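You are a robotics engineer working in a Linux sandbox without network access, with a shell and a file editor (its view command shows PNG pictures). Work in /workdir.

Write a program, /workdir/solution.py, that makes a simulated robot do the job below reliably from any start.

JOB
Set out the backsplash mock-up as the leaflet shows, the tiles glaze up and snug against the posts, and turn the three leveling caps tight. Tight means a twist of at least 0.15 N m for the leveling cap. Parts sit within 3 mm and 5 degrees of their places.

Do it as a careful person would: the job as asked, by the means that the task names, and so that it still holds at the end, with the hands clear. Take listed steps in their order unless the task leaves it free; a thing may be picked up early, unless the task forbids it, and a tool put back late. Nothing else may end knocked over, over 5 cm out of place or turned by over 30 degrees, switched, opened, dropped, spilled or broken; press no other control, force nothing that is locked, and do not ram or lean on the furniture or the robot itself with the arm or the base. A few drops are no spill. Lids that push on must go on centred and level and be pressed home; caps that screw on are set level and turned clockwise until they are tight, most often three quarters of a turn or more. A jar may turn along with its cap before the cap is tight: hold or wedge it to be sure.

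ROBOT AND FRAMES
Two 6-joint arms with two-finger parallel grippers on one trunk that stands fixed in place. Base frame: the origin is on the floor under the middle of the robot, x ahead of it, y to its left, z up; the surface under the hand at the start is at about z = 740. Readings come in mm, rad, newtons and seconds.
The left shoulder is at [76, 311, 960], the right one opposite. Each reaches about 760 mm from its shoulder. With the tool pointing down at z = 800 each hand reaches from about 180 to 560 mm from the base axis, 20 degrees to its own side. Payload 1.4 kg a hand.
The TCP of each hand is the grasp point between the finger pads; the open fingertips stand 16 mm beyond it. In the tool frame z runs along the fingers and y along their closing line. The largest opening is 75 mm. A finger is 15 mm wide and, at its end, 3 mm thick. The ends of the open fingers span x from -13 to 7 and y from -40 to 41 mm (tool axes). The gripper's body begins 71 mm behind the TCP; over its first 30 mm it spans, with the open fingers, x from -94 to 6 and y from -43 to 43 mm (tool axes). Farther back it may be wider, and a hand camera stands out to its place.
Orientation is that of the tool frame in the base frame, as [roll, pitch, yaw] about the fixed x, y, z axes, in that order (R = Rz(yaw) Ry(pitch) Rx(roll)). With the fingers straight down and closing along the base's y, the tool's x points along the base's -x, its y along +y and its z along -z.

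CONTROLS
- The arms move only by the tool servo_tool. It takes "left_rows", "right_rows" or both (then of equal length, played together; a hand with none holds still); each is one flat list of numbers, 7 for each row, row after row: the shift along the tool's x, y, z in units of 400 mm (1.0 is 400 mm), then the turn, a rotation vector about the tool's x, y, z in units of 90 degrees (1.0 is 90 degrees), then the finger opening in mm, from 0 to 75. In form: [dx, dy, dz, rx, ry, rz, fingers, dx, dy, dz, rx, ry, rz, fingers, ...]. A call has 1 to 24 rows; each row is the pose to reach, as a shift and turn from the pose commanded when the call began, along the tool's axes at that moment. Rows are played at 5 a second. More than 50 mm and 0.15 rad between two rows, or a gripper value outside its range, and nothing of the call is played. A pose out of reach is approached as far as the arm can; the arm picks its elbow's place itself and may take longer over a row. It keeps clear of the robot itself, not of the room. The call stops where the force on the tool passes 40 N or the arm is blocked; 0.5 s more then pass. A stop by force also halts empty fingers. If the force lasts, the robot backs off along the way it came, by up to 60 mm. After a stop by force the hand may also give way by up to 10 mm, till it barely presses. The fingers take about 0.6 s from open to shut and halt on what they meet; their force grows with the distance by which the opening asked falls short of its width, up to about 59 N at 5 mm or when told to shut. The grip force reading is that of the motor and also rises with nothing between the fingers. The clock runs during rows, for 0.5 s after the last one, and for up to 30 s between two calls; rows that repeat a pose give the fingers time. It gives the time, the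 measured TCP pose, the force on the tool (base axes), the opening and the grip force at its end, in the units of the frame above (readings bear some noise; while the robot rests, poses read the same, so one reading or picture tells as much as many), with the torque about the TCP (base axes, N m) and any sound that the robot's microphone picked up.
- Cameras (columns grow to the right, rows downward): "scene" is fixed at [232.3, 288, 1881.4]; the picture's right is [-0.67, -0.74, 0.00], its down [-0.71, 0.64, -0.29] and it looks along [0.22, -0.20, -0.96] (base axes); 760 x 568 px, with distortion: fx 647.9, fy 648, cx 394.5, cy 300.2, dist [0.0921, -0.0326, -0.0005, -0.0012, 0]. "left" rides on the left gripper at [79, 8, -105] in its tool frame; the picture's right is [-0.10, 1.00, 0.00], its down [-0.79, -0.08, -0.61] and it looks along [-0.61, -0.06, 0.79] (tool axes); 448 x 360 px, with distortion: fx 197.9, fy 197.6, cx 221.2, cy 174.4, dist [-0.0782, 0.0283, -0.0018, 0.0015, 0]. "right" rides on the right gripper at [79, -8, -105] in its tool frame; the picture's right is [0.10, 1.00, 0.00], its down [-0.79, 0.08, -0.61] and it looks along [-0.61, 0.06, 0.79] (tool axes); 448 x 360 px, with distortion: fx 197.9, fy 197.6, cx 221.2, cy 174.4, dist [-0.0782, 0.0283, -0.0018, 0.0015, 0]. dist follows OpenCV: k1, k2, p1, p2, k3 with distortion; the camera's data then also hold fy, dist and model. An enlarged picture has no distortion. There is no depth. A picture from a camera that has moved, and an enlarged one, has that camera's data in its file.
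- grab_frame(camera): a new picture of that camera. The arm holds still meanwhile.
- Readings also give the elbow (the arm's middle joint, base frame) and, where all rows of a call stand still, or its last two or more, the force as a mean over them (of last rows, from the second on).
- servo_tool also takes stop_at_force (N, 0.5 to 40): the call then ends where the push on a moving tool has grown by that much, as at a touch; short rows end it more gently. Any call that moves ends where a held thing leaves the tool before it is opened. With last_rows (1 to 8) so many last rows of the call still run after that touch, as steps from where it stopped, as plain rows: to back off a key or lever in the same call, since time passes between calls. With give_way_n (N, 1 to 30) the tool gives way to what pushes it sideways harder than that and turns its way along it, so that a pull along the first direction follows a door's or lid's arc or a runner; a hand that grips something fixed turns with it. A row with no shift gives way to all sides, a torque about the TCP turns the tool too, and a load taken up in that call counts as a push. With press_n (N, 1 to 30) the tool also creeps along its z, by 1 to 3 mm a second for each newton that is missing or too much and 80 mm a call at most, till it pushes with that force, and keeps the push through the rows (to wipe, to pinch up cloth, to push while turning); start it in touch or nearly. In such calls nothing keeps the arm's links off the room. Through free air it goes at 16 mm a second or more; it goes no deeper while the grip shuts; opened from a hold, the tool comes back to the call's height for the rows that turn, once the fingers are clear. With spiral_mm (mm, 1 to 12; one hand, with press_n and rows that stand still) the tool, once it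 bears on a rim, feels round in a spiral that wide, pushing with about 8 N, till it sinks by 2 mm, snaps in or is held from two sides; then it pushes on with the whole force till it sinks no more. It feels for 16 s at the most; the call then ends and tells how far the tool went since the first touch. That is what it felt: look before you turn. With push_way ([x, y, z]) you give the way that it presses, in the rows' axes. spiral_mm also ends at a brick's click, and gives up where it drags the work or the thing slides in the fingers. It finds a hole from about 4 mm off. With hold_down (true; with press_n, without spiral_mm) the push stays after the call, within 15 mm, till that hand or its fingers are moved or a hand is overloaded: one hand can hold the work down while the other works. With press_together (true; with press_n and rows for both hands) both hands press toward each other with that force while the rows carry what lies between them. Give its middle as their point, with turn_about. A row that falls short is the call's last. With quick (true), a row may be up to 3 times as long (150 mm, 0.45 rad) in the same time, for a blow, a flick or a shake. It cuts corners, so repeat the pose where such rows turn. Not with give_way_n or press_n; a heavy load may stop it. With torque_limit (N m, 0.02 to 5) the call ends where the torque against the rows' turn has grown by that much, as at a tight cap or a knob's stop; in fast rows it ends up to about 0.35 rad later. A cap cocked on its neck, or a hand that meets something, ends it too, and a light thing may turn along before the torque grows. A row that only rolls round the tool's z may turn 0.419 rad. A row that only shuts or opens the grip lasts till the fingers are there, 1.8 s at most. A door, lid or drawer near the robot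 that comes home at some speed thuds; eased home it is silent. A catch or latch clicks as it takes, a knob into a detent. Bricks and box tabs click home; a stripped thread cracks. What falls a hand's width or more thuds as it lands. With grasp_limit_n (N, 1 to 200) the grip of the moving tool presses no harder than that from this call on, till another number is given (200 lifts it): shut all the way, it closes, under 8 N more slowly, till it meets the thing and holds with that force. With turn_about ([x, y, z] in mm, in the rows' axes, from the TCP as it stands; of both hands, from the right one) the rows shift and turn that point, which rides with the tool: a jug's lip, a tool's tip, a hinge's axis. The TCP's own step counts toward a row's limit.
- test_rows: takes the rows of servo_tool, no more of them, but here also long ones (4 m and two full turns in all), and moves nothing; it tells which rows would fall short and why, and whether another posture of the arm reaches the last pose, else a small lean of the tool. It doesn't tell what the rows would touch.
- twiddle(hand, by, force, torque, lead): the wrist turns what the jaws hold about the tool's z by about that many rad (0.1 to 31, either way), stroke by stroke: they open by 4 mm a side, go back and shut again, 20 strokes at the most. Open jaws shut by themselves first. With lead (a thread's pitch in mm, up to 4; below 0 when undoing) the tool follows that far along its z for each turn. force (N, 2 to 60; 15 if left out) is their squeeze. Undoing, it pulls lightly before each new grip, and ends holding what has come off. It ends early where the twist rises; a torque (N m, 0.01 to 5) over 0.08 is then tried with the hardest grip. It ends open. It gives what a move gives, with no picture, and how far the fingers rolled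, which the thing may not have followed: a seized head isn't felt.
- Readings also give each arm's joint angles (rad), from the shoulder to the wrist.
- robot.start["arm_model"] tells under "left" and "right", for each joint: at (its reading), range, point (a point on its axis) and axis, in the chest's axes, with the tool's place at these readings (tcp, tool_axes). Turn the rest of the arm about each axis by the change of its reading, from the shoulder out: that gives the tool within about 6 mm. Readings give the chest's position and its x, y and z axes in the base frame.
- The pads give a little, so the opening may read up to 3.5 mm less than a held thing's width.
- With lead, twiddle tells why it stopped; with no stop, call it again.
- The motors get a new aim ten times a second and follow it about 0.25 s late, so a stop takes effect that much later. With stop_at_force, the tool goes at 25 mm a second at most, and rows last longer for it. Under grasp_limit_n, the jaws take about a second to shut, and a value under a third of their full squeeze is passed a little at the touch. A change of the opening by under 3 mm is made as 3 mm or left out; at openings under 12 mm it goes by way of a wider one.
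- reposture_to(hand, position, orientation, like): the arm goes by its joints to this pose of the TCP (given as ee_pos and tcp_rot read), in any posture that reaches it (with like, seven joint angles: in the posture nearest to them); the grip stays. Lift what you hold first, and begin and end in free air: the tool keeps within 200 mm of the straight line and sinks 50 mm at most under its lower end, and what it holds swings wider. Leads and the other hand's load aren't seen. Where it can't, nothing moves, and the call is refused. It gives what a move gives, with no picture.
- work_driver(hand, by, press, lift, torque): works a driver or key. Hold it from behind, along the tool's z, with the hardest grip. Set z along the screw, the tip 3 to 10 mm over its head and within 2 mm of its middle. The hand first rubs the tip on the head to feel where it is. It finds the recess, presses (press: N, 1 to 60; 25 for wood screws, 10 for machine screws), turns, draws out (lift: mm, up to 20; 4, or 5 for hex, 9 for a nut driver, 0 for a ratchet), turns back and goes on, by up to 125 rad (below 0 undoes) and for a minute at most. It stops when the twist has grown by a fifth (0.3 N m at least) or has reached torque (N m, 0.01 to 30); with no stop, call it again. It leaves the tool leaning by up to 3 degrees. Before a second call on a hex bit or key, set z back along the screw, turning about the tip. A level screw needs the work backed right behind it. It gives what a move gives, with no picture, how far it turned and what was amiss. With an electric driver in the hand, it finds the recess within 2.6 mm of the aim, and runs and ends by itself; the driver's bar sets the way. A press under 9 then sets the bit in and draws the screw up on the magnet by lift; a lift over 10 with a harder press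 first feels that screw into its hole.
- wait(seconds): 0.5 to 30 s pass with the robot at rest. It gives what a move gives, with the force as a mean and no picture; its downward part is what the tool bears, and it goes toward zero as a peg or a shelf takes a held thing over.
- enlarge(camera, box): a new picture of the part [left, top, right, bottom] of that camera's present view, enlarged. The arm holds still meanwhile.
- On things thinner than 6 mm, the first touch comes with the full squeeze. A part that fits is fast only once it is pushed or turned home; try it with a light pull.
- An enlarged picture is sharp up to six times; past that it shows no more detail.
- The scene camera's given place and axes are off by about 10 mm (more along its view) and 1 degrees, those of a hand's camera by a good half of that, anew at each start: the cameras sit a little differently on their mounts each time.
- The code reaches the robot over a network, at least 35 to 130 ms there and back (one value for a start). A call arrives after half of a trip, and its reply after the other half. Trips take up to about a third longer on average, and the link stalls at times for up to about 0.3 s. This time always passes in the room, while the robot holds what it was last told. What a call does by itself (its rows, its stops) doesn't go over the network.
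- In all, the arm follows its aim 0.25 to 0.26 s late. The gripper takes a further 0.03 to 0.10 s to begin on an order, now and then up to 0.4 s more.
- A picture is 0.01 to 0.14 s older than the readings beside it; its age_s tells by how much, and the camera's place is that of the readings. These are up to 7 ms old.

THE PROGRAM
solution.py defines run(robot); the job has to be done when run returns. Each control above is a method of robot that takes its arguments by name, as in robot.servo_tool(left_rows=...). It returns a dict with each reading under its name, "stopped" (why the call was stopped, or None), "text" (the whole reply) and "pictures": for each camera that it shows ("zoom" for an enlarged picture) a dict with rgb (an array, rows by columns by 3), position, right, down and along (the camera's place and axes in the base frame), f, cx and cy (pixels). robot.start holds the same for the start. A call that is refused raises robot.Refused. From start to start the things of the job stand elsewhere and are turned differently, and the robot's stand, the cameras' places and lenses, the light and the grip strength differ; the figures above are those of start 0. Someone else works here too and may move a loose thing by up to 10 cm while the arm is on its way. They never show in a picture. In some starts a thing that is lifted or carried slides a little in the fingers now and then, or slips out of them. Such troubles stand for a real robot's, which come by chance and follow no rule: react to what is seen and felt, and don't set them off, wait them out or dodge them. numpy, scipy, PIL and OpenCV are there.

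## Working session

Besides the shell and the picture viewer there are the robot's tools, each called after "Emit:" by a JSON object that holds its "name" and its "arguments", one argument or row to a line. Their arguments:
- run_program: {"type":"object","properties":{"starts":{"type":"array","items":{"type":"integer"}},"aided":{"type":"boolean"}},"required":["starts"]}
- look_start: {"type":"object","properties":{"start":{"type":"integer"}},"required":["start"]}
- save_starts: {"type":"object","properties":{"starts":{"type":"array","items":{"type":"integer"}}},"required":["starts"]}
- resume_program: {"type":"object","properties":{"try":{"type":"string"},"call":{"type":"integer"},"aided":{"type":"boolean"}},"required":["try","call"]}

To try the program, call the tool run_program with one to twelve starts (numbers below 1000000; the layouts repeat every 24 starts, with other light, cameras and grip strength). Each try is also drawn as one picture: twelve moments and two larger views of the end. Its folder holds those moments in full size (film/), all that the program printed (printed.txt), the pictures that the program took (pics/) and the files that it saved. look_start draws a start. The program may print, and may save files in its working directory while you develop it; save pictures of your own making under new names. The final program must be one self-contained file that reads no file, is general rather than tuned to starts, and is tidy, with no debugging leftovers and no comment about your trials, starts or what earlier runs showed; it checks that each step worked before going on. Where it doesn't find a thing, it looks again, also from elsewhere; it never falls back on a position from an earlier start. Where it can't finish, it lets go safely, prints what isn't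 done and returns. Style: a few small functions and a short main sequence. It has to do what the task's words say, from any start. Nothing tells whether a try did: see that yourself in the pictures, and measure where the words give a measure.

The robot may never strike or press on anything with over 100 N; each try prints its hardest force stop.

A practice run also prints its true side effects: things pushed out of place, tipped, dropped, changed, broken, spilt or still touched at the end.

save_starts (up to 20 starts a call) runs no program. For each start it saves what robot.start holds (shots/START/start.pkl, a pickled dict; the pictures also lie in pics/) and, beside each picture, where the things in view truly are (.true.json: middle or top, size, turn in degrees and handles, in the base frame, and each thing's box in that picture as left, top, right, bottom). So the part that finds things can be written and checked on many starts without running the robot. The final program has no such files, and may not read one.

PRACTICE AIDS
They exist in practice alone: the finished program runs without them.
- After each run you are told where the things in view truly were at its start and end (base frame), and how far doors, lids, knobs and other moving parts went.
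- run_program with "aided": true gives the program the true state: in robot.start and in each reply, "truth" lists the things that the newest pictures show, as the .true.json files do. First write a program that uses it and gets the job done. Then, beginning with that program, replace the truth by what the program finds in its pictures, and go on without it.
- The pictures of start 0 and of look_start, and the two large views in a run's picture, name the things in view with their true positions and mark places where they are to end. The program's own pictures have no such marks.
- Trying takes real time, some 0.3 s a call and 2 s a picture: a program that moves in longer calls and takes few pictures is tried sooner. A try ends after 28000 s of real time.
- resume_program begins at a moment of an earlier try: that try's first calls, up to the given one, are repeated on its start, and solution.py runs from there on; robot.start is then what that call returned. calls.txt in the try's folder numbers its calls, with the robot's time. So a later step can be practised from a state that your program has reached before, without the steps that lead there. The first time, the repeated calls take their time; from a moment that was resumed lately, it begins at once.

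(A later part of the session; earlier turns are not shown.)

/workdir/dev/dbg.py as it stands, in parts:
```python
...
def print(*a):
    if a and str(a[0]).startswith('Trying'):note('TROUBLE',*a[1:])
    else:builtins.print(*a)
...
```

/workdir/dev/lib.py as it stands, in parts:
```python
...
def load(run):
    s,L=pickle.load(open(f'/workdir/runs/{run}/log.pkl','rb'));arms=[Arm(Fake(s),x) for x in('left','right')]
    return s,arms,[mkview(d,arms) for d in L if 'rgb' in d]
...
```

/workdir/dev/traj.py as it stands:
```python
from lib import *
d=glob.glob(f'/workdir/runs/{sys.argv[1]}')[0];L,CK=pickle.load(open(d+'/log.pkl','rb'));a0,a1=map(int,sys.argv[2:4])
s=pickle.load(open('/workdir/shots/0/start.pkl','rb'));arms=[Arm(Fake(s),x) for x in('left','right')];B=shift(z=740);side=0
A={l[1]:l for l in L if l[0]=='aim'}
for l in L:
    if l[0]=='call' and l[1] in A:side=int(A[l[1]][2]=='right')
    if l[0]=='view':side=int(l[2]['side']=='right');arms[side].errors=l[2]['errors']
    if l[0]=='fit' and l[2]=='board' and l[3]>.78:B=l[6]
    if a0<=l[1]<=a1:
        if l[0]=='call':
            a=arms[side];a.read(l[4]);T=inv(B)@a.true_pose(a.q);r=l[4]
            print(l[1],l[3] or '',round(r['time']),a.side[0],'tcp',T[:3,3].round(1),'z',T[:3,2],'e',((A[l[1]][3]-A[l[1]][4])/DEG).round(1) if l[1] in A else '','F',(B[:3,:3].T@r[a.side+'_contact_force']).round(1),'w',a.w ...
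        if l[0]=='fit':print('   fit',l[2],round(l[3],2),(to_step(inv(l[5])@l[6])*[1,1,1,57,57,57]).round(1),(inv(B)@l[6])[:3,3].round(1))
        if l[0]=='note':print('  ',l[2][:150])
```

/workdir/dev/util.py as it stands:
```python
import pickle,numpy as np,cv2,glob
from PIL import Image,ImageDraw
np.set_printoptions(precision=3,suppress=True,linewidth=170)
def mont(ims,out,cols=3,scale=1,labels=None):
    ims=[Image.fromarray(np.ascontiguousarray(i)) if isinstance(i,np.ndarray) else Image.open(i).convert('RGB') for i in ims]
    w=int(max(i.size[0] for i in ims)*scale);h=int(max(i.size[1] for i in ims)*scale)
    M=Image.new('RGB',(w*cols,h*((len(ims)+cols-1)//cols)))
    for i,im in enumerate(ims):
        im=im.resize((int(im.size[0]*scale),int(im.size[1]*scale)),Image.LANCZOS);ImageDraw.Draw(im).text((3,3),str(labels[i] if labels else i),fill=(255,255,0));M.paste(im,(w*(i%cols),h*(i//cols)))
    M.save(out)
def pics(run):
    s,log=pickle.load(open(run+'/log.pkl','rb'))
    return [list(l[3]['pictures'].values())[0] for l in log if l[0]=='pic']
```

View /workdir/runs/038_start16/film.png

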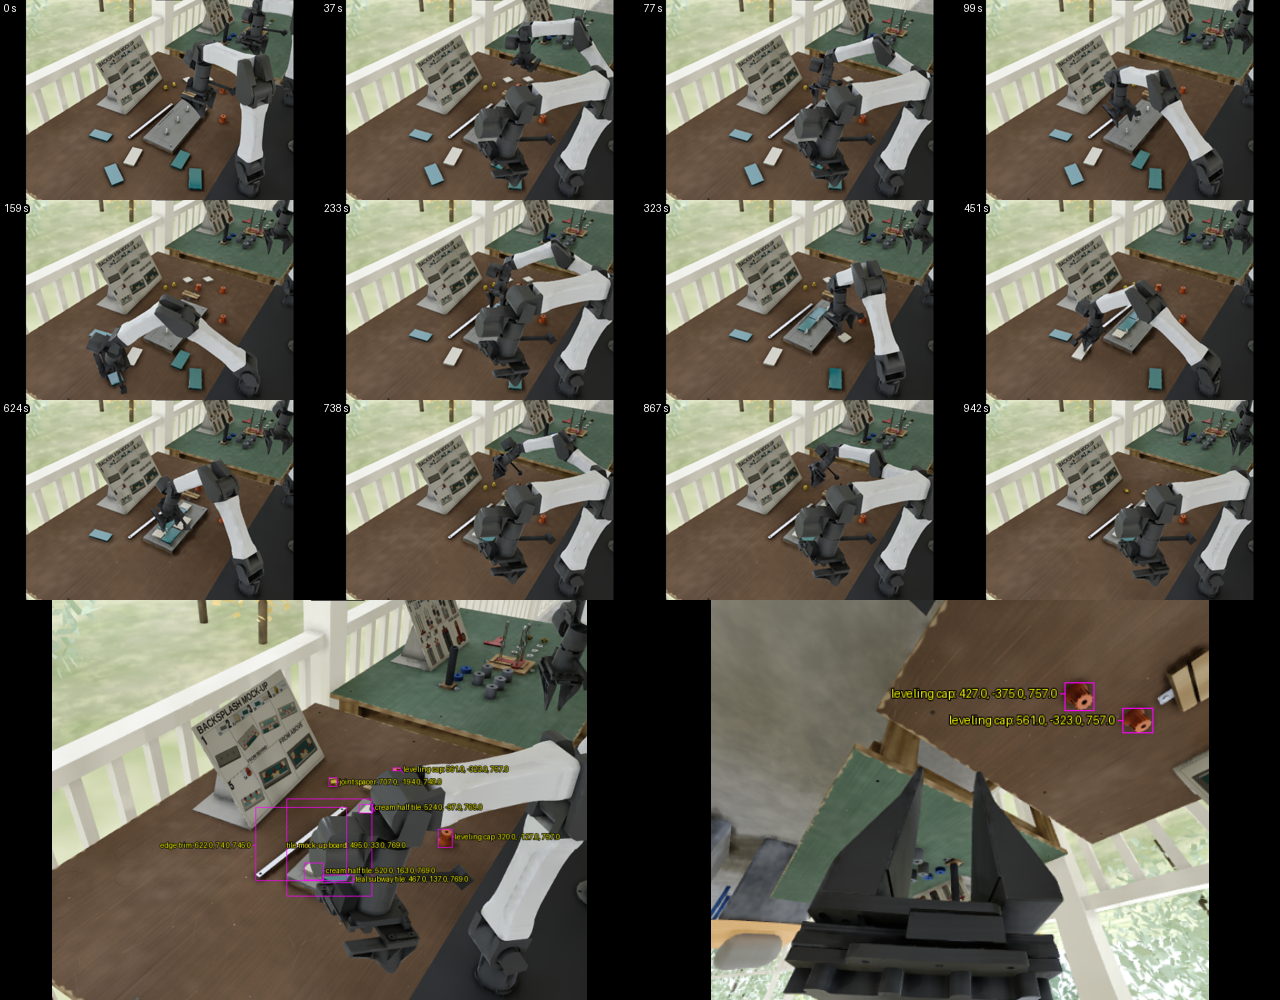

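```bash
cd /workdir/dev; python3 - <<'E'
from lib import *
L,CK=pickle.load(open('/workdir/runs/038_start16/log.pkl','rb'))
np.set_printoptions(precision=2,suppress=True,linewidth=200)
for l in L:
    if l[0]=='call' and (405<=l[1]<=416 or 444<=l[1]<=456):
        r=l[4];print(l[1],l[2],round(r['time']),r['right_ee_pos'],r['right_contact_force'],np.array(r['right_joint angles']),(r['stopped'] or '')[:17])
print([ (t[0],t[1][:3,3].round()) for t in CK['stock'][1]['things'] if t[0] in('leaflet','spacer')])
print([t[2].round() for t in CK['stock'][1]['things'] if t[0]=='leaflet'])
E
cat src/60_plan*
```

```text
406 servo_tool 789 [203.9, -477.1, 1029.9] [-0.1, 0.6, 0.3] [-0.89 -0.2   0.    1.79  1.31  1.57  0.01] 
407 servo_tool 791 [203.9, -477.1, 1029.9] [0.7, 0.4, 0.0] [-0.89 -0.2   0.    1.79  1.31  1.57  0.01] 
408 servo_tool 796 [690.6, -320.2, 880.0] [-7.5, 1.5, -0.6] [-0.15  1.14  0.    0.65  0.67  0.97 -0.61] 
409 servo_tool 800 [696.2, -240.2, 791.1] [-5.4, 0.6, -4.0] [-0.04  1.38  0.    0.53  0.61  0.88 -0.7 ] stopped in row 13
410 wait 801 [704.0, -240.6, 807.0] [12.9, -1.6, -2.4] [-0.04  1.34  0.    0.55  0.56  0.88 -0.7 ] 
411 servo_tool 805 [709.7, -217.3, 821.8] [14.8, -0.7, -1.6] [-0.01  1.33  0.    0.53  0.55  0.85 -0.73] stopped in row 14
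412 wait 807 [708.5, -217.6, 818.0] [13.5, 0.5, -2.1] [-0.01  1.34  0.    0.54  0.54  0.85 -0.73] 
413 servo_tool 809 [682.7, -217.5, 804.1] [-0.9, 0.5, -3.0] [-0.01  1.34  0.    0.54  0.68  0.85 -0.73] stopped in row 10
414 wait 811 [692.2, -217.8, 821.4] [9.6, 0.2, -0.5] [-0.01  1.33  0.    0.51  0.67  0.85 -0.73] 
415 servo_tool 813 [706.1, -215.5, 806.8] [6.2, -0.8, -3.0] [-0.    1.36  0.    0.54  0.54  0.86 -0.72] stopped in row 7 
416 wait 815 [710.4, -215.7, 812.7] [13.1, -1.1, -2.2] [-0.    1.36  0.    0.52  0.54  0.86 -0.72] 
444 wait 876 [663.5, -217.9, 807.8] [-2.7, 0.1, -0.6] [-0.01  1.31  0.    0.56  0.77  0.84 -0.72] 
445 servo_tool 880 [681.5, -217.8, 782.4] [-2.4, -0.2, -3.2] [-0.01  1.38  0.    0.54  0.65  0.85 -0.72] stopped in row 10
446 wait 881 [692.0, -218.1, 799.7] [13.0, -0.3, -1.7] [-0.01  1.34  0.    0.56  0.6   0.85 -0.72] 
447 servo_tool 886 [730.1, -213.3, 857.4] [-7.9, 0.7, 0.1] [-0.    1.29  0.    0.56  0.42  0.85 -0.71] 
448 wait 888 [730.2, -213.3, 857.8] [-4.1, -0.5, -0.2] [-0.    1.29  0.    0.56  0.42  0.85 -0.71] 
450 servo_tool 891 [718.7, -216.2, 795.3] [1.9, -0.8, -0.3] [-0.01  1.41  0.    0.52  0.44  0.83 -0.69] stopped in row 13
451 wait 893 [715.6, -215.9, 785.5] [9.8, -0.1, -1.9] [-0.01  1.43  0.    0.51  0.45  0.83 -0.69] 
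452 servo_tool 894 [709.9, -217.9, 771.7] [7.6, -1.0, -0.8] [-0.01  1.44  0.    0.52  0.45  0.84 -0.69] stopped in row 4 
453 wait 896 [708.6, -218.3, 768.9] [13.4, -1.5, -0.8] [-0.01  1.45  0.    0.51  0.47  0.84 -0.69] 
454 servo_tool 898 [714.9, -219.6, 780.3] [10.5, 0.4, -2.5] [-0.02  1.43  0.    0.52  0.44  0.83 -0.7 ] stopped in row 4 
455 wait 899 [710.4, -219.7, 769.4] [12.1, -1.2, -3.4] [-0.02  1.45  0.    0.52  0.46  0.84 -0.7 ] 
456 servo_tool 901 [715.7, -220.8, 775.2] [6.8, -0.8, -2.3] [-0.02  1.45  0.    0.51  0.43  0.83 -0.7 ] stopped in row 5 
[('leaflet', array([0., 0., 0.])), ('spacer', array([ 718., -228.,  740.])), ('spacer', array([ 690., -285.,  740.]))]
[array([[ 848.,  110.,  740.],
       [ 848.,  110., 1040.],
       [ 754.,  102.,  740.],
       [ 754.,  102., 1040.],
       [ 784., -320.,  740.],
       [ 784., -320., 1040.],
       [ 830., -328.,  740.],
       [ 830., -328., 1040.],
       [ 848., -304.,  740.],
       [ 848., -304., 1040.]])]

# ---------------------------------------------------------------- planning

class Slot:
    """Where a part belongs on the board, the offsets (x, y, yaw) through which it slides there, and the force that seats it."""

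    def __init__(self, kind, x, y, z=0.0, yaw=0, way=((0, 0, 0),), press=(0, 0, 0)):
        self.kind, self.seat, self.press = kind, shift(x, y, z) @ turn(Z, yaw * DEG), press
        self.way = [shift(x + dx, y + dy) @ turn(Z, spin * DEG) @ shift(-x, -y) for dx, dy, spin in way]

    def __str__(self):
        return 'the %s at (%.0f, %.0f) on the board' % (self.kind, *self.seat[:2, 3])


# A full tile barely fits between two posts, so it enters corner first and is swung in along the middle post.
CORNER_FIRST = np.array([(6, 13, 4), (6, 6.5, 4), (-10, 6, 4), (-10, 0, 2), (-6, -1.5, 0)])
DIAGONAL = np.array([(5, 5, 0), (-1, -1, 0)])
BETWEEN_POSTS = [Slot('teal tile', 52 * side, 26.8, way=CORNER_FIRST * (side, 1, side), press=(0, -3, 0)) for side in (-1, 1)]
FAR_ROW = BETWEEN_POSTS + [Slot('half tile', 129.8 * side, 26.8, way=DIAGONAL * (side, 1, 1), press=(-2.5 * side, -2, 0))
                           for side in (-1, 1)]
NEAR_ROW = [Slot('teal tile' if side else 'cream tile', 104.6 * side, -26.8, way=[(3 * side, -20, 0)]) for side in (0, -1, 1)]
SPACERS = [Slot('spacer', 52.3 * side, -30, 1.7, yaw=90) for side in (-1, 1)]
TRIM = Slot('trim', 0, PIN_Y)
CAPS = [Slot('cap', x, 0, TILE_THICK) for x in sorted(POSTS, key=abs)]
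SLOTS = FAR_ROW + NEAR_ROW + SPACERS + [TRIM] + CAPS
HOVER, PUSH_GAP, PUSH_HEIGHT = 45.0, 8.0, 4.0
SWING = np.array([0, 1, -1, 0]) * DEG
PITCH, THREAD, FIRST_TURN, TIGHT = 3.0, 12.0, turn(Z, -60 * DEG), 0.15

# How each part is taken: the hand's turns and its shifts along the part, pairs of a sideways tilt and
# the height of the fingertips over the part's underside, and the openings for taking it and letting it go.
Grip = namedtuple('Grip', 'spins shifts stances wide narrow')
FULL_TILE = Grip((0, 180), (-30, -15, 0, 15, 30), [(0, 2.5)], 69, 61)
GRIPS = {
    'teal tile': FULL_TILE,
    'cream tile': FULL_TILE,
    'half tile': Grip((0, 90, 180, 270), (-12, -6, 0, 6, 12), [(0, 2.5)], 69, 60),
    'trim': Grip((0, 180), range(-80, 81, 20), [(0, 5.0), (12, 1.0), (-12, 1.0)], 32, 23),
    'spacer': Grip(np.add.outer((0, 180), (-60, -48, -36, -24, -12, 0, 12, 24, 36, 48, 60, 70, 80, 90, 100, 110)).ravel(), (0,), [(0, 13.0), (0, 17.0)], 32, 27),
    'cap': Grip(range(0, 360, 15), (0,), [(0, 15.0)], 46, 38),
}
PINCH = shift(z=11)


def grasps(kind, leans=range(-30, 56, 5), shifts=None):
    """Tool poses in the part's frame, and what each of them costs."""
    grip = GRIPS[kind]
    spin, along, lean, stance = grid(grip.spins, shifts or grip.shifts, leans, range(len(grip.stances)))
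    roll, height = np.array(grip.stances)[stance].T
    tools = turn(Z, spin * DEG) @ shift(along) @ turn(X, roll * DEG) @ turn(Y, -lean * DEG) @ DOWN @ inv(PINCH)
    tips = np.transpose(grid([FINGER[0, 1], FRONT], (-grip.wide / 2, grip.wide / 2), [TIP]))
    cost = np.abs(lean - 5) / 60 + np.abs(along) / 45 + (stance > 0)
    if kind == 'spacer':
        cost += np.abs(np.sin(spin * DEG)) + 3 * np.abs(np.sin(2 * spin * DEG))
    return shift(z=height - carry(tools, tips)[..., 2].min(-1)) @ tools, cost


def squared(kind, tools):
    """The grasps as they are once the fingers have shut and turned the part flush with their faces."""
    closing = tools[..., :3, Y]
    flush = closing * (1, 1, 0) if kind == 'cap' else closing.round()
    swing = np.arcsin(np.cross(closing, flush / norm(flush, axis=-1, keepdims=True)))
    middle = (tools @ PINCH)[..., :3, 3]
    return to_pose(np.concatenate([middle, swing], -1)) @ shift(*-middle.T) @ tools


def strain(arm, tools):
    """What it costs the arm to take up the poses: more near the limits of its joints, endless beyond."""
    q = arm.joints(tools)
    room = slack(q)
    cost = 3 * np.maximum(0.3 - room, 0) + 3 * np.maximum(STIFF_ELBOW + 0.2 - q[..., 2], 0)
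    return np.where((room > 0.05) & (body_gap(tools) > 8) & (slack(arm.joints(shift(z=HOVER) @ tools)) > 0.02), cost, np.inf)


def effort(relief, arm, tools, opening):
    """The strain of the poses, and more where the hand comes near something."""
    cost = strain(arm, tools)
    fine = np.isfinite(cost)
    points = carry(tools[fine], hand_points(opening))
    cost[fine] += np.where(relief.clearance(points, 2) > -0.5, 0.6 * (relief.clearance(points, 7) < -0.5), np.inf)
    return cost


def symmetries(kind):
    return turn(Z, np.arange(0, 360, 15 if kind == 'cap' else 180) * DEG)


def seatings(slot):
    """The poses, in the board's frame, in which a part can be brought to its slot, and their costs."""
    spins = symmetries(slot.kind)
    tilt, spin = grid((0, 5, 10, 15) if slot in FAR_ROW else (0,), range(len(spins)))
    return slot.seat @ shift(y=-25) @ turn(X, tilt * DEG) @ shift(y=25) @ spins[spin], tilt / 6


def placing_costs(relief, arm, board, slot, tools):
    """The cost of each seating with each of the grasps."""
    seats, cost = seatings(slot)
    seats = shift(z=6 * (slot is TRIM) + 11 * (slot in CAPS)) @ seats
    stages = [slot.way[0] @ seats] + [seats] * (slot in FAR_ROW) + [seats @ FIRST_TURN] * (slot in CAPS)
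    return cost[:, None] + np.max([effort(relief, arm, (board.pose @ stage)[:, None] @ tools, GRIPS[slot.kind].narrow)
                                   for stage in stages], 0)


def crowding(relief, top, thing, poses):
    """How near the thing comes to others in each pose on the table: 0 with room for the hand, endless with none."""
    points = carry(poses, thing.points)
    points[..., 2] = TABLE + 4
    fine = (relief.clearance(points, 1) > 0) & (top.depth(points).min(1) > 20) & (points[..., 0].min(1) > 235)
    return np.where(fine, 2 * (relief.clearance(points, 12) < 0) + (relief.clearance(points, 28) < 0), np.inf)


def free_spots(relief, top, thing):
    """Poses on the table at which the thing can be put down for a new grasp."""
    x, y, yaw = grid(np.arange(290, 600, 40), np.arange(-480, 481, 40), np.arange(0, 180, 180 if thing.kind == 'cap' else 20))
    spots = shift(x, y, TABLE) @ turn(Z, yaw * DEG)
    return spots[crowding(relief, top, thing, spots) == 0]


Plan = namedtuple('Plan', 'cost thing arm grasp spot')


def plan_move(bench, thing, slot):
    """The best way to take the thing: to its slot, or to a spot from which it can go there."""
    tools, cost = grasps(thing.kind)
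    held, wide, relief = squared(thing.kind, tools), GRIPS[thing.kind].wide, Relief(bench.all_but(thing))
    slanted = np.where(np.abs((thing.pose @ tools)[:, Z, Y]) > 0.35, np.inf, 0)
    taking = [cost + slanted + effort(relief, arm, thing.pose @ tools, wide) for arm in bench.arms]
    askew = np.where((held * tools)[:, :3, Y].sum(1) < 0.9, np.inf, 0)
    placing = [askew + placing_costs(relief, arm, bench.board, slot, held).min(0) for arm in bench.arms]
    plans = [Plan((take + place).min(), thing, arm, tools[(take + place).argmin()], None)
             for arm, take, place in zip(bench.arms, taking, placing)]
    if min(plan.cost for plan in plans) > 2.5 + np.min(taking) + np.min(cost + placing):
        spots = free_spots(relief, bench.top, thing)
        totals = sum(np.min([via(arm, spots, poses, costs) for arm, costs in zip(bench.arms, both)], 0)
                     for poses, both in ((held, taking), (tools, cost + placing)))
        for i in np.argsort(totals)[:min(12, np.isfinite(totals).sum())]:
            leaving, retaking = (np.array([effort(relief, arm, spots[i] @ poses, wide) for arm in bench.arms]) for poses in (held, tools))
            number, best = np.unravel_index((taking + leaving).argmin(), leaving.shape)
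            total = 2 + (taking + leaving).min() + (retaking + cost + placing).min()
            plans.append(Plan(total, thing, bench.arms[number], tools[best], spots[i]))
    if thing.kind in TOPPLED and thing.pose[Z, Z] < 0.9 and min(plan.cost for plan in plans) == np.inf:
        return plan_righting(bench, thing)
    return min(plans, key=lambda plan: plan.cost)


def via(arm, spots, tools, costs):
    """For each spot, the least cost of a grasp that also works there."""
    best = np.argsort(costs)[:min(24, np.isfinite(costs).sum())]
    if len(best) == 0 or len(spots) == 0:
        return np.full(len(spots), np.inf)
    return (strain(arm, spots[:, None] @ tools[best]) + costs[best]).min(1)


def plan_righting(bench, thing):
    """The best way to pinch a fallen part and put it down so far tipped up that it rights itself, or else better aligned for that."""
    relief, wide, top = Relief(bench.all_but(thing)), GRIPS[thing.kind].wide, thing.pose[:3, Z]
    waist, stable = (20, 35) if thing.kind == 'cap' else (10, 50 if abs(thing.pose[Z, Y]) > 0.5 else 18)
    part = inv(shift(*thing.place + waist * top) @ turn(Z, np.arctan2(top[Y], top[X]))) @ thing.pose
    side, skew, lean, rise = grid((0, 180), (0, -20, 20), range(-35, 56, 10), (1, 4))
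    tools = inv(part) @ shift(z=rise) @ turn(Z, (side + skew) * DEG) @ turn(Y, -lean * DEG) @ DOWN @ inv(PINCH)
    places = np.unique(free_spots(relief, bench.top, thing)[:, :2, 3], axis=0)
    tilt, plans = np.arccos(top[Z]) / DEG, []
    for arm in bench.arms:
        taking = np.abs(skew) / 10 + rise / 6 + effort(relief, arm, thing.pose @ tools, wide)
        near = places[np.argsort(norm(places - arm.base[:2, 3] - (370, 0), axis=1))[:8]]
        place, yaw, left = grid(range(len(near)), range(0, 360, 30), [*range(stable, 0, -10), tilt])
        spots = resting_on(TABLE, thing, shift(*near[place].T) @ turn(Z, yaw * DEG) @ turn(Y, (left - tilt) * DEG) @ part)
        outcome = np.where(left > stable, 12, 4 + left / stable) + np.cos(yaw * DEG)
        for i in np.argsort(taking)[:min(40, np.isfinite(taking).sum())]:
            total = taking[i] + outcome + effort(relief, arm, shift(z=2) @ spots @ squared(thing.kind, tools[i]), wide)
            plans.append(Plan(total.min(), thing, arm, tools[i], spots[total.argmin()]))
    return min(plans, key=lambda plan: plan.cost, default=Plan(np.inf, thing, None, None, None))


def fingertip_poses(arm, point):
    """Tool poses with the lowest corner of the shut fingers at a point, and their costs.

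    The rubber of the fingertips only bears up to a lean of 45 degrees.
    """
    away = point - arm.base[:3, 3]
    lean, spin = grid(np.arange(-10, 45, 6), np.arange(-108, 109, 18))
    tools = turn(Z, np.arctan2(away[1], away[0])) @ turn(Y, -lean * DEG) @ turn(Z, spin * DEG) @ DOWN
    tips = carry(tools, FINGER_EDGES[:4])
    weights = np.exp(-2 * tips[..., 2:])
    lowest = (tips * weights).sum(1) / weights.sum(1)
    lowest[:, 2] = tips[..., 2].min(1)
    return shift(*(point - lowest).T) @ tools, np.abs(lean) / 40 + np.abs(spin) / 400


def distances_to_go(bench, relief, thing, cell):
    """For a grid of shifts of the thing, the cost of dragging it on to where it is easy to take."""
    steps = np.arange(-25, 26) * cell
    poses = shift(*grid(steps, steps)) @ thing.pose
    toll = 1 + crowding(relief, bench.top, thing, poses)
    to_go = np.full(len(poses), np.inf)
    tools, cost = grasps(thing.kind, leans=(-5, 10, 25), shifts=(0,))
    to_go[toll < 5] = 6 * np.min([cost + effort(relief, arm, poses[toll < 5, None] @ tools, GRIPS[thing.kind].wide)
                                  for arm in bench.arms], (0, 2))
    to_go += 2 * toll
    to_go, toll = to_go.reshape(len(steps), -1), toll.reshape(len(steps), -1)
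    for _ in steps:
        to_go = np.minimum(to_go, minimum_filter(to_go, 3) + toll)
    return np.minimum(to_go, minimum_filter(to_go, 3) + 4)


def plan_drag(bench, thing, cell=20):
    """The best straight pull, with a fingertip on its top, for a thing that cannot be taken where it lies."""
    relief = Relief(bench.all_but(thing))
    angles = yaw_of(thing.pose) + np.arange(24) * 15 * DEG
    ways = np.column_stack([np.cos(angles), np.sin(angles)])
    shifts = ways[:, None] * cell * np.arange(1, 21)[:, None]
    moves = shift(shifts[..., 0], shifts[..., 1])
    toll = 1 + crowding(relief, bench.top, thing, moves.reshape(-1, 4, 4) @ thing.pose).reshape(moves.shape[:2])
    left = distances_to_go(bench, relief, thing, cell)[tuple(np.moveaxis(np.int32((shifts / cell).round()) + 25, -1, 0))]
    route = (0.7 * toll.cumsum(1) + left) / 4
    size, best = thing.corners.max(0), Plan(np.inf, thing, None, None, None)
    spots = {(x * (size[0] - inset), y * max(size[1] - inset, 0), inset)
             for inset in (12, 7) for x in (-1, -0.5, 0, 0.5, 1) for y in (-1, 0, 1)}
    for x, y, inset in spots:
        point = carry(thing.pose, [(x, y, size[2])])[0]
        lever = (point - thing.place)[:2]
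        skew = (np.abs(ways @ (lever[1], -lever[0])) + np.maximum(-ways @ lever, 0)) / (20 + size[0] / 3) + (12 - inset) / 3
        for arm in bench.arms:
            tools, cost = fingertip_poses(arm, point)
            cost = cost + effort(relief, arm, tools, 0)
            for i in np.argsort(cost)[:min(3, np.isfinite(cost).sum())]:
                total = np.where(np.isfinite(route), 0.0, np.inf)
                total[total == 0] = effort(relief, arm, moves[total == 0] @ tools[i], 0)
                total = cost[i] + np.maximum.accumulate(total, 1) + route + skew[:, None]
                if total.min() < best.cost:
                    best = Plan(total.min(), thing, arm, inv(thing.pose) @ tools[i], moves.reshape(-1, 4, 4)[total.argmin()] @ thing.pose)
    return best


def plan_slide(bench, tile, way):
    """The plan to slide a tile that lies on the board, with a fingertip on its middle."""
    relief, move, plans = Relief(bench.all_but(tile)), shift(*bench.board.pose[:3, :3] @ way), []
    for arm in bench.arms:
        tools, cost = fingertip_poses(arm, tile.place + TILE_THICK * UP)
        cost = cost + np.maximum(effort(relief, arm, tools, 0), effort(relief, arm, move @ tools, 0))
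        plans.append(Plan(cost.min() + arm.is_parked, tile, arm, inv(tile.pose) @ tools[cost.argmin()], move @ tile.pose))
    return min(plans, key=lambda plan: plan.cost)


def plan_push(bench, tile, way):
    """The plan to stand the shut fingers behind a tile on the board, so that they push it that way as they open."""
    relief, plans = Relief(bench.all_but(tile)), []
    frame = tile.slot.seat @ turn(Z, np.arctan2(-way[X], way[Y]))
    aside, ahead = (inv(bench.board.pose @ frame) @ tile.pose)[:2, 3]
    spin, lean, roll = grid((0, 180), range(-30, 46, 5), (0, 6, 12, 18))
    stroke = PUSH_GAP - ahead
    tools, sinking = turn(Z, spin * DEG) @ turn(Y, -lean * DEG) @ DOWN, stroke * np.sin(roll * DEG)
    tools = turn(X, -roll * DEG) @ turn(Z, TAPER * tools[:, X, Z]) @ tools
    tools = shift(z=PUSH_HEIGHT + 0.7 * sinking - carry(tools, FINGER_EDGES)[..., Z].min(1)) @ tools
    edges = carry(tools, FINGER_EDGES)
    low, high = (extreme(edges, axis=1, initial=start, where=edges[..., Z:] < TILE_THICK) for extreme, start in ((np.min, 99), (np.max, -99)))
    behind = ahead - tile.corners.max(0) @ np.abs(way) - PUSH_GAP
    tools = frame @ shift((aside - low[:, X] - high[:, X]) / 2, behind - high[:, Y]) @ tools
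    for arm in bench.arms:
        cost = np.max([effort(relief, arm, bench.board.pose @ tools, opening) for opening in (0, 2 * stroke)], 0)
        cost += np.where(sinking < 4.5, np.abs(lean) / 12 + roll / 8, np.inf)
        plans.append(Plan(cost.min() + arm.is_parked / 2, tile, arm, tools[cost.argmin()], None))
    return min(plans, key=lambda plan: plan.cost)


def plan_turning(bench, cap):
    """The arm and its tool poses, in the frame of the cap's seat, for the longest clockwise stroke."""
    relief, plans = Relief(bench.all_but(cap)), []
    for lean in range(0, 46, 5):
        tools = turn(Z, -np.arange(72) * 10 * DEG) @ grasps('cap', leans=(lean,))[0][0]
        for arm in bench.arms:
            cost = np.max([effort(relief, arm, bench.board.pose @ cap.slot.seat @ shift(z=z) @ tools, GRIPS['cap'].wide)
                           for z in (0, 12)], 0)
            for first, count in zip(*grid(range(36), range(4, 17))):
                total = cost[first:first + count].max() + lean / 50 + 12 / count + arm.is_parked / 3
                plans.append(Plan(total, cap, arm, tools[first:first + count], None))
    return min(plans, key=lambda plan: plan.cost)
```

```bash
cd /workdir/dev; cat src/50_bench*
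```

```text
# ---------------------------------------------------------------- the bench

SWEET_RAY = np.array([0, -0.34, 0.94])
GOOD = 0.78
VIEWPOINTS = [(0, 0), (10, 50), (10, -50)]

# Views of the board for the calibration: lean, roll, spin, distance, and a shift along the board.
CALIBRATION_VIEWS = [(5, 0, 0, 260, 0), (35, 0, 0, 230, 50), (-10, 0, 0, 190, -50), (30, 0, 60, 220, 0),
                     (0, 0, 95, 190, 50), (10, -25, 80, 200, -50), (15, -25, 0, 210, 0), (15, 25, 0, 210, 50),
                     (10, 25, -80, 200, -50), (0, 0, -95, 190, 0), (30, 0, -60, 220, 50)]


def outer_points(arm):
    """Points of the hand and of what it holds, in the tool frame."""
    return np.vstack([hand_points(arm.opening)] + ([carry(arm.grasp, arm.held.points)] if arm.held else []))


class Bench:
    """The arms and what is known of the table."""

    def __init__(self, robot):
        self.arms = [Arm(robot, 'left'), Arm(robot, 'right')]
        self.top, self.board, self.things, self.surveys = None, None, [], 0
        self.done, self.lost_on_board = [], set()

    def all_but(self, *things):
        return [thing for thing in self.things if thing not in things]

    def part_in(self, slot):
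        return next((thing for thing in self.things if thing.slot is slot), None)

    def on_board(self, thing, margin=0):
        return np.all(np.abs(carry(inv(self.board.pose), [thing.place])[0, :2]) < (185 + margin, 80 + margin))

    def headroom(self, points):
        """How far each set of points lies above the height at which it can pass over everything."""
        floor = np.full(points.shape[:-1], TABLE + (48 if self.board else 85))
        if self.board:
            over = np.all(np.abs(carry(inv(self.board.pose), points)[..., :2]) < (225, 120), -1)
            floor[over] = BOARD_TOP + (58 if any(thing.slot for thing in self.things if thing.kind == 'cap') else 48)
        return (points[..., 2] - floor).min(-1)

    def route(self, arm, q, spare):
        """Joint positions that rise clear of everything, swing over and come down at q."""
        points = outer_points(arm)
        poses = arm.true_pose(np.linspace(arm.q, q, 24))
        placed = carry(poses, points)
        limit = min([thing.corners[:, 0].min() - 25 for thing in self.things if thing.kind == 'leaflet'], default=700)
        over = shift(-np.maximum(placed[..., 0].max(1) - max(limit, placed[[0, -1], :, 0].max()), 0)) @ poses
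        rise = maximum_filter1d(np.maximum(spare - self.headroom(carry(over, points)), 0), 5)
        over = shift(z=rise) @ over
        over = shift(maximum_filter1d(np.maximum(-body_gap(over), 0), 3)) @ over
        path = arm.joints(np.vstack([straight(poses[0], over[0]), over, straight(over[-1], poses[-1])]))
        return np.clip(path, LOWEST, HIGHEST)

    def travel(self, arm, q, opening=None):
        """Takes an arm to the joint position q, with the other one out of its way."""
        if slack(q) < -0.02:
            raise Trouble('the %s arm cannot reach there' % arm.side)
        for other in self.arms:
            if other is not arm and not other.is_parked and q is not arm.parked:
                self.travel(other, other.parked)
        if not any(arm.follow(self.route(arm, q, spare), opening, pace) for spare, pace in ((0, 1), (15, 0.6), (40, 0.4))):
            raise Trouble('the %s arm was stopped on its way' % arm.side)

    def face(self, point, lean=0, roll=0, spin=0, distance=200, arms=None):
        """Brings a camera to look at a point, as nearly in the given way as it can; gives its arm, or None."""
        tilt, twist, farther = grid(np.arange(-40, 62, 4), (0, 40, -40, 80, -80), (0, 50))
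        best = np.inf, None, None
        for arm in arms or self.arms:
            away, relief = (point - arm.base[:3, 3])[:2], Relief(self.all_but(arm.held))
            tools = (turn(Z, np.arctan2(away[1], away[0])) @ turn(Y, -(lean + tilt) * DEG)
                     @ turn(X, roll * DEG) @ turn(Z, (spin + twist) * DEG) @ DOWN)
            tools[:, :3, 3] = point - carry(tools @ arm.camera, SWEET_RAY * (distance + farther)[:, None, None])[:, 0]
            q, placed = arm.joints(tools), carry(tools, outer_points(arm))
            fine = (slack(q) > 0) & (q[:, 2] > STIFF_ELBOW) & (self.headroom(placed) > -8) & (body_gap(tools) > 8)
            cost = np.abs(tilt) + 1.5 * np.abs(twist) + farther + norm(away) / 4 + 22 * arm.is_parked
            cost[~fine | (relief.clearance(placed, 20) < 0)] = np.inf
            best = min(best, (cost.min(), arm, q[cost.argmin()]), key=lambda choice: choice[0])
        _, arm, q = best
        if arm:
            self.travel(arm, q, None if arm.held else 75)
        return arm

    def survey(self, sideways=1):
        """Pictures of the whole table."""
        views = []
        for arm in self.arms:
            for azimuth in np.array([42, 21, 0, -21, -42]) * DEG * arm.outward:
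                point = carry(flat(arm.base, TABLE) @ turn(Z, azimuth), [(440, 0, 0)])[0]
                if self.face(point, 0, 15 * arm.outward * sideways, -90 * arm.outward * sideways, 330, [arm]):
                    views.append(View(arm))
        return views

    def take_stock(self):
        """Finds the board, calibrates the arms on it, and finds the parts."""
        views = []
        for sideways in (1, -1, 0):
            views += self.survey(sideways)
            self.top, self.things = read_map(views)
            self.board = next((thing for thing in self.things if thing.kind == 'board'), None)
            if self.board:
                break
        else:
            raise Trouble('the board was not found')
        fits = []
        for arm in self.arms[::-1]:
            for lean, roll, spin, distance, aside in CALIBRATION_VIEWS:
                along = np.clip(carry(inv(self.board.pose), [arm.base[:3, 3]])[0, 0], -60, 60) + aside
                if self.face(carry(self.board.pose, [(along, 0, 0)])[0], lean, roll, spin, distance, [arm]):
                    views.append(View(arm))
                    fit = self.find_board(views[-1], either_way=not fits)
                    if fit.score > GOOD:
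                        self.board.pose = self.board.pose if fits else flat(fit.pose, BOARD_TOP)
                        fits.append(fit)
                        calibrate(self.arms, fits, self.board)
            if sum(fit.view.arm is arm for fit in fits) < 4:
                raise Trouble('the %s camera could not measure the board' % arm.side)
        self.top, things = read_map(views)
        self.things = [self.board] + [thing for thing in things if thing.kind != 'board']

    def strangers(self, views, known):
        """The parts in the views, on the table or on the board, that are not among the known ones."""
        return [thing for floor in (TABLE, BOARD_TOP) for thing in spot_things(views, floor, known)
                if thing.kind in GRIPS and self.top.depth(thing.place) > 10
                and (self.on_board(thing) if floor > TABLE else not self.on_board(thing, 5))]

    def look_again(self):
        """Surveys the table anew, from another side, and adds the parts that are not accounted for."""
        self.surveys += 1
        self.things += self.strangers(self.survey((1, -1, 0)[self.surveys % 3]), self.things)

    def examine(self, thing):
        """Measures a thing that lies about, or near where it was, from several sides if need be; else forgets it."""
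        if self.on_board(thing, 10):
            self.lost_on_board.add(thing.kind)
        for lean, spin in VIEWPOINTS + VIEWPOINTS[:1]:
            arm = self.face(thing.place, lean, 0, spin, 250 if thing.kind == 'trim' else 190)
            if arm:
                if self.measure(arm, thing, afresh=True) and (thing.kind != 'trim' or self.measure_end(thing)):
                    return True
                near = [found for found in self.strangers([View(arm)], self.all_but(thing)) if found.kind == thing.kind]
                thing.pose = min(near + [thing] * (not near), key=lambda found: norm(found.place - thing.place)).pose
        self.things.remove(thing)
        return False

    def loose(self, kind):
        """The measured parts of a kind that are not yet in place; only those on the board if some lie there."""
        for look in range(5):
            if look:
                self.look_again()
            things = [thing for thing in self.things if thing.kind == kind and not thing.slot]
            things = [thing for thing in things if self.on_board(thing)] or things
            things = [thing for thing in things if thing.measured or self.examine(thing)]
            if sum(thing.kind == kind for thing in self.things) >= sum(slot.kind == kind for slot in SLOTS):
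                self.lost_on_board.discard(kind)
            if things and kind not in self.lost_on_board:
                return things
        raise Trouble('a %s cannot be found' % kind)

    def find_board(self, view, either_way=False):
        return max((best_fit(view, 'board', around(self.board.pose @ turn(Z, angle), 20, 2), [20, 20, 15, 0.06, 0.06, 0.06],
                             pivot=view.tool, search=15) for angle in (0, np.pi)[:1 + either_way]), key=lambda fit: fit.score)

    def move_board(self, pose):
        for thing in self.things:
            if thing.slot:
                thing.pose = pose @ inv(self.board.pose) @ thing.pose
        self.board.pose = pose

    def measure_board(self, arm):
        """Updates the board, and with it all that lies on it, from a picture; tells whether that worked."""
        view, screens = View(arm), [thing for thing in self.things if thing.slot or thing is arm.held]
        landmarks = [thing for thing in screens if thing.slot in self.done and thing.slot in BETWEEN_POSTS]
        for scale, needed in ((1, GOOD - 0.08), (4, GOOD)):
            fit = Fit(view, 'board', self.board.pose, scale * np.array([2, 2, 2, 0.006, 0.006, 0.008]),
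                      flat(view.tool, BOARD_TOP), screens, 4 * scale, landmarks)
            if fit.score > needed:
                self.move_board(fit.pose)
                return True
        return False

    def locate_board(self):
        """Makes sure of the board's place from a view of the whole of it, if need be after a new survey."""
        was = self.board.pose
        for lean, spin in VIEWPOINTS:
            arm = self.face(self.board.place, lean, 0, spin, 250)
            if arm and self.measure_board(arm):
                if norm((self.board.pose - was)[:2, 3]) > 12:
                    raise Trouble('the board has moved')
                return
            for found in spot_things(self.survey(), TABLE):
                if found.kind == 'board':
                    self.move_board(found.pose @ turn(Z, np.pi * (found.pose[:3, X] @ was[:3, X] < 0)))
        raise Trouble('the board cannot be found')

    def hover(self, arm, tool, opening=None):
        """Brings the hand to a pose given in the board's frame, and measures the board from there."""
        for first in (True, False):
            self.travel(arm, arm.joints(self.board.pose @ tool), opening)
            if arm.held:
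                self.measure_held(arm)
            if self.measure_board(arm) or not first:
                return
            self.locate_board()

    def close_up(self, arm, thing, margin=22):
        middle = carry(thing.pose, [thing.corners.mean(0)])[0]
        distance = norm(middle - (arm.pose @ arm.camera)[:3, 3])
        return View(arm, middle, np.clip(0.85 * distance / (norm(np.ptp(thing.corners, axis=0)) / 2 + margin), 1, 4))

    def measure(self, arm, thing, afresh=False):
        """Updates a thing that lies about from a close picture; tells whether it was there."""
        view, others = self.close_up(arm, thing), self.all_but(thing)
        if not afresh:
            fit = Fit(view, thing.kind, thing.pose, [0.3 if thing.kind == 'trim' else 8, 8, 1.5, 0.015, 0.015, 0.1], None, others, 7)
        else:
            guesses = resting_poses(thing, BOARD_TOP if self.on_board(thing) else TABLE)
            fit = best_fit(view, thing.kind, guesses, [8, 8, 2, 0.015, 0.015, 0.25], None, others, 10, enough=2)
            if fit.score < 0.88 and self.on_board(thing, 40):
                guesses = [shift(z=6) @ guess for guess in ([*guesses, fit.pose] if thing.kind in TOPPLED else around(guesses[0], 12, 2))]
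                fit = best_fit(view, thing.kind, guesses + [fit.pose], [8, 8, 10, 0.15, 0.15, 0.25], None, others, 10)
        if fit.score > GOOD:
            thing.pose, thing.measured = at_rest(fit.pose, thing), True
        return fit.score > GOOD

    def measure_end(self, trim, end=None):
        """Updates the trim from a close picture of an end, which alone shows where it lies lengthwise; gives that view, or None."""
        end = end or min(PINS, key=lambda x: min(norm((trim.pose @ shift(x) - arm.base)[:2, 3]) for arm in self.arms))
        aboard, point = self.on_board(trim), carry(trim.pose, [(end, 0, 0)])[0]
        for lean, spin in VIEWPOINTS:
            arm = self.face(point, lean + 12, 0, spin, 170)
            if arm and (not aboard or self.measure_board(arm)):
                fit = best_fit(View(arm, point, 3), 'trim', trim.pose @ shift((0, 9, -9, 18, -18)),
                               [6, 2, 1, 0.01, 0.03 if aboard else 0.003, 0.03], trim.pose @ shift(-end), self.all_but(trim))
                if fit.score > GOOD:
                    trim.pose = fit.pose
                    return fit.view
        return None

    def measure_held(self, arm):
        """Updates how the held thing sits in the fingers."""
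        arm.held.pose = arm.pose @ arm.grasp
        view, scores = self.close_up(arm, arm.held), []
        for scale in (1, 3):
            fit = Fit(view, arm.held.kind, arm.held.pose, scale * np.array([1.5, 1, 1.2, 0.01, 0.02, 0.01]),
                      pivot=view.tool @ shift(z=10), search=4 * scale)
            if fit.score > GOOD or fit.score > 0.55 and fit.hits.mean() > 0.65 and arm.held.kind in TOPPLED:
                arm.held.pose, arm.grasp = fit.pose, arm.camera @ fit.seen
                return
            scores.append(fit.score)
        if max(scores) < 0.35:
            raise Trouble('the %s sits askew in the fingers' % arm.held.kind)


# The turns by which a part can fall over.
TOPPLED = {'spacer': [turn(X, 44 * DEG), turn(X, 106 * DEG), turn(Y, 96.5 * DEG)], 'cap': [turn(X, 97.5 * DEG)]}


def resting_on(floor, thing, poses):
    """The poses, raised or lowered till the thing touches the floor."""
    return shift(z=floor - carry(poses, thing.corners)[..., Z].min(-1)) @ poses


def resting_poses(thing, floor):
    """The ways in which a thing may lie that look alike on the map."""
    if thing.kind not in TOPPLED:
        return flat(thing.pose, floor) @ turn(Z, np.array([0, 90] if thing.kind == 'half tile' else [0]) * DEG)
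    middle = shift(z=thing.corners[:, Z].max() / 2)
    level = flat(thing.pose @ middle, 0) @ turn(Z, np.arange(12) * 30 * DEG)
    poses = [level[:6 if thing.kind == 'spacer' else 1]] + [level @ fall for fall in TOPPLED[thing.kind]]
    return resting_on(floor, thing, np.vstack(poses) @ inv(middle))


def at_rest(pose, thing):
    """The measured pose of a thing, made level and set on the table or the board where it nearly is so."""
    if pose[Z, Z] > np.cos(min(2.5 * DEG, 2.5 / thing.corners[:, X].max())):
        pose = flat(pose, pose[Z, 3])
    low = carry(pose, thing.corners)[:, Z].min()
    return resting_on(next((floor for floor in (TABLE, BOARD_TOP) if -8 < low - floor < 1), low), thing, pose)
```

```bash
cd /workdir/dev; python3 traj.py 038_start14 429 451 | cut -c1-230 | grep -v "fit board"; python3 - <<'E'
import glob,pickle,numpy as np
rows=[]
for d in sorted(glob.glob('/workdir/runs/03*/log.pkl')):
    try:L,CK=pickle.load(open(d,'rb'))
    except Exception as e: continue
    for l in L:
        if l[0]=='call' and l[2]=='servo_tool':
            r=l[4];q=min(r[s+'_joint angles'][3] for s in('left','right'))-1.571
            if q<-0.8:rows.append((d.split('/')[3],q,'force' in str(r['stopped'])))
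for n in sorted({r[0] for r in rows}):
    x=[r for r in rows if r[0]==n]
    if min(r[1] for r in x)<-0.9 or any(r[2] for r in x):print(n,len(x),'min %.2f'%min(r[1] for r in x),'stops',sorted({round(r[1],2) for r in x if r[2]}))
E
```

```text
   fit teal tile 0.97 [ 0.4  1.5 -0.1  0.  -0.  -0.7] [103.6 -28.3  -0.1]
   [429 t842] inspect teal tile [105. -27.] [-1.  -1.5 -0.1 -0.6] true-me None
430  845 r tcp [102.3 -26.8  70.1] z [-0.    0.03 -1.  ] e [ 0.1 -0.3  0.3 -0.2  0.1 -0.1] F [-1.1  1.6  0.4] w 0.0 q [ 0.32  0.88 -0.43  1.07 -0.01 -0.61] 
   fit teal tile 0.94 [ 0.1  2.2  2.4 -1.1  1.6 -0.1] [103.4 -30.5   2.3]
432  848 r tcp [102.  -31.   31.9] z [-0.    0.03 -1.  ] e [-0.   0.  -0.2 -0.2  0.2  0. ] F [ 1.7 -5.1 -2. ] w 0.0 q [ 0.32  0.91 -0.33  0.94 -0.01 -0.61] 
433  849 r tcp [102.4 -28.2  32.1] z [-0.01  0.04 -1.  ] e [ 0.1  0.1 -0.2  0.   0.3 -0.1] F [-1.1  2.8  1.1] w 0.0 q [ 0.32  0.91 -0.33  0.93 -0.01 -0.62] 
434  851 r tcp [100.3 -31.6  27. ] z [-0.01  0.03 -1.  ] e [-0.2  0.5 -0.2 -0.3  0.3  0.2] F [-1.1  2.8 -0.1] w 0.0 q [ 0.32  0.91 -0.32  0.93 -0.   -0.61] 
435  852 r tcp [ 99.8 -30.5  24.8] z [-0.01  0.03 -1.  ] e [-0.2  1.2  0.1  0.   0.3 -0.3] F [ 0.  -1.3  3. ] w 0.0 q [ 0.32  0.92 -0.32  0.92  0.   -0.6 ] 
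436  854 r tcp [117.4 -32.6  24.6] z [ 0.04  0.02 -1.  ] e [-0.3  0.8  0.6 -0.5  0.  -0.1] F [0.5 2.3 3.2] w 0.0 q [ 0.3   0.92 -0.32  0.94 -0.05 -0.62] 
437  855 r tcp [117.  -32.6  25. ] z [ 0.04  0.02 -1.  ] e [-0.   0.   0.1 -0.1 -0.   0.1] F [-0.6 -1.   0.5] w 0.0 q [ 0.3   0.92 -0.32  0.94 -0.04 -0.62] 
438  857 r tcp [116.6 -33.1  48.9] z [ 0.04  0.02 -1.  ] e [-0.1 -0.1  0.  -0.  -0.1 -0.2] F [-0.1  1.3 -0.8] w 0.0 q [ 0.3   0.89 -0.36  1.01 -0.04 -0.62] 
   [438 t857] drag teal tile r to [ 483.6 -183. ] got [ 479.3 -196.5]
439  860 r tcp [115.9 -14.6  55.2] z [-0.  0. -1.] e [-0.3  0.3 -0.7  0.4  0.1 -0.1] F [ 0.2 -3.4  0.5] w 74.5 q [ 0.23  1.02 -0.64  1.17 -0.01 -0.04] 
   fit teal tile 0.26 [ 0.6 -4.1  0.   0.  -0.   0.3] [117.8 -30.2   0. ]
   fit teal tile 0.26 [-0.9 -4.1  0.   0.  -0.   0.3] [115.3 -30.2   0. ]
   fit teal tile 0.26 [ 0.2 -0.1  0.  -0.  -0.   0.3] [118.2 -30.2   0. ]
   fit teal tile 0.04 [ 2.3 -1.6 -0.   0.   0.   0.6] [116.1 -36.6  -0. ]
   fit teal tile 0.26 [-0.2 -4.1  0.   0.  -0.   0.2] [122.6 -30.2   0. ]
   fit teal tile 0.03 [-0.7 -1.5  0.   0.   0.   0.7] [115.1 -36.8   0. ]
   fit teal tile 0.26 [ 0.2 -0.1 -0.   0.  -0.   0.2] [114.2 -30.2  -0. ]
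   fit teal tile 0.01 [-0.1 -1.5  0.   0.   0.   0.7] [122.5 -36.8   0. ]
   fit teal tile 0.26 [-0.1 -0.1 -0.   0.  -0.   0.3] [122.5 -30.2  -0. ]
442  865 r tcp [119.  -47.8 100.1] z [-0.02  0.17 -0.99] e [ 0.2 -0.1 -0.5  0.2  0.   0.2] F [ 0.4 -1.  -0.5] w 74.5 q [ 0.31  0.58 -0.04  0.84 -0.02 -0.84] 
   fit teal tile 0.27 [ 0.7 -3.2  0.1 -0.   0.   0.5] [117.7 -31.1   0.1]
   fit teal tile 0.27 [-0.1 -3.2  0.  -0.   0.   0.4] [114.5 -31.1   0. ]
   fit teal tile 0.4 [-1.2 -1.8 -0.2  0.1  0.   0.3] [119.6 -28.5  -0.2]
   fit teal tile 0.03 [ 1.1 -1.4  0.   0.   0.   0.1] [117.3 -36.9   0. ]
   fit teal tile 0.27 [-0.6 -3.2  0.1 -0.   0.   0.5] [123.  -31.2   0.1]
   fit teal tile 0.01 [ 0.  -1.2  0.  -0.   0.   0.3] [114.3 -37.1   0. ]
   fit teal tile 0.43 [ 1.2 -1.8 -0.2  0.1  0.   0.4] [113.2 -28.5  -0.2]
   fit teal tile 0.02 [-0.  -1.2  0.  -0.   0.   0.2] [122.4 -37.1   0. ]
   fit teal tile 0.39 [-0.1 -1.8 -0.2  0.1  0.   0.3] [122.5 -28.5  -0.2]
445  872 r tcp [126.7 -51.6 101.9] z [-0.02  0.18 -0.98] e [-0.1  0.3 -0.4  0.2  0.1  0.2] F [-1.1 -2.5 -0.9] w 74.5 q [ 0.13  0.56 -0.02  0.83  0.01  0.73] 
   fit teal tile 0.24 [ 0.1 -2.4  0.  -0.   0.   0.3] [118.3 -31.9   0. ]
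   fit teal tile 0.23 [ 0.1 -2.5  0.  -0.   0.   0.3] [114.3 -31.8   0. ]
   fit teal tile 0.4 [-0.3 -2.1 -0.1  0.1  0.   0.2] [118.7 -28.3  -0.1]
   fit teal tile 0.04 [-0.  -1.6  0.  -0.   0.   0.1] [118.4 -36.7   0. ]
   fit teal tile 0.23 [-0.  -2.4  0.  -0.   0.   0.3] [122.4 -31.9   0. ]
   fit teal tile 0.04 [-0.2  0.1 -0.  -0.   0.   2.2] [114.6 -38.4  -0. ]
   fit teal tile 0.42 [-0.2 -2.1 -0.1  0.1  0.   0.2] [114.6 -28.2  -0.1]
   fit teal tile 0.03 [-0.1 -1.6  0.   0.  -0.  -0. ] [122.5 -36.7   0. ]
   fit teal tile 0.38 [-0.9 -2.  -0.1  0.1  0.   0.2] [123.3 -28.3  -0.1]
448  877 r tcp [ 16.3 -27.7 126. ] z [-0.07  0.2  -0.98] e [ 0.2  0.1 -0.  -0.   0.1 -0. ] F [-3.1  7.4  1.8] w 74.5 q [ 0.45  0.76 -0.46  1.03 -0.   -0.05] 
   [449 t877] TROUBLE the teal tile is not to be seen in its place
450  880 r tcp [119.3 -22.1  76.4] z [ 0.01 -0.   -1.  ] e [-0.1  0.5 -0.5 -0.2  0.2 -0.2] F [-0.5 -0.8  0.6] w 74.5 q [ 0.22  0.98 -0.64  1.21 -0.01 -0.04] 
   fit teal tile 0.43 [ 5.6 -4.6 -0.8  0.2 -0.3  0.3] [112.9 -29.7  -0.9]
   fit teal tile 0.6 [-12.4  -3.1  -3.7   3.    0.9  -0. ] [130.8 -31.3   2.3]
   fit teal tile 0.69 [ 10.5 -12.3   1.4   0.6  -0.8   0.5] [106.4 -33.8   7.2]
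   fit teal tile 0.6 [-0.4 -4.5 -3.5  3.1  1.  -0.1] [130.7 -31.4   2.4]
   fit teal tile 0.96 [ 3.2 -2.6 -5.7  1.1 -0.6  0.4] [103.3 -30.1   0.2]
   [451 t880] examine teal tile True [ 482.7 -180.7] vs exp [15.1 -4.   0.4]
   [451 t880] TROUBLE the teal tile is out of reach
   [451 t880] TROUBLE the teal tile is out of reach
   [451 t880] TROUBLE the teal tile is out of reach
   [451 t880] TROUBLE the teal tile is out of reach
   [451 t880] TROUBLE the teal tile is out of reach
   [451 t880] TROUBLE the teal tile is out of reach
   [451 t880] TROUBLE the teal tile is out of reach
031_start3 8 min -1.07 stops []
032_start1 6 min -0.97 stops []
032_start2 36 min -1.16 stops [-1.15, -1.13, -1.11]
032_start3 16 min -1.12 stops []
032_start4 14 min -1.27 stops []
033_start2 5 min -0.90 stops []
033_start6 6 min -1.17 stops []
033_start7 17 min -1.07 stops []
034_start3 7 min -0.90 stops []
034_start7 19 min -1.06 stops []
035_start3 10 min -0.92 stops []
035_start4 16 min -1.11 stops []
035_start6 8 min -0.99 stops []
035_start7 27 min -1.10 stops []
036_start11 19 min -0.93 stops []
036_start2 11 min -0.97 stops []
036_start8 7 min -1.14 stops []
037_start31 28 min -1.05 stops []
037_start33 21 min -0.99 stops []
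038_start12 7 min -0.93 stops []
038_start13 15 min -0.98 stops []
038_start15 10 min -1.07 stops []
038_start16 39 min -1.06 stops [-1.06, -1.05, -1.04, -1.03, -1.02]
```

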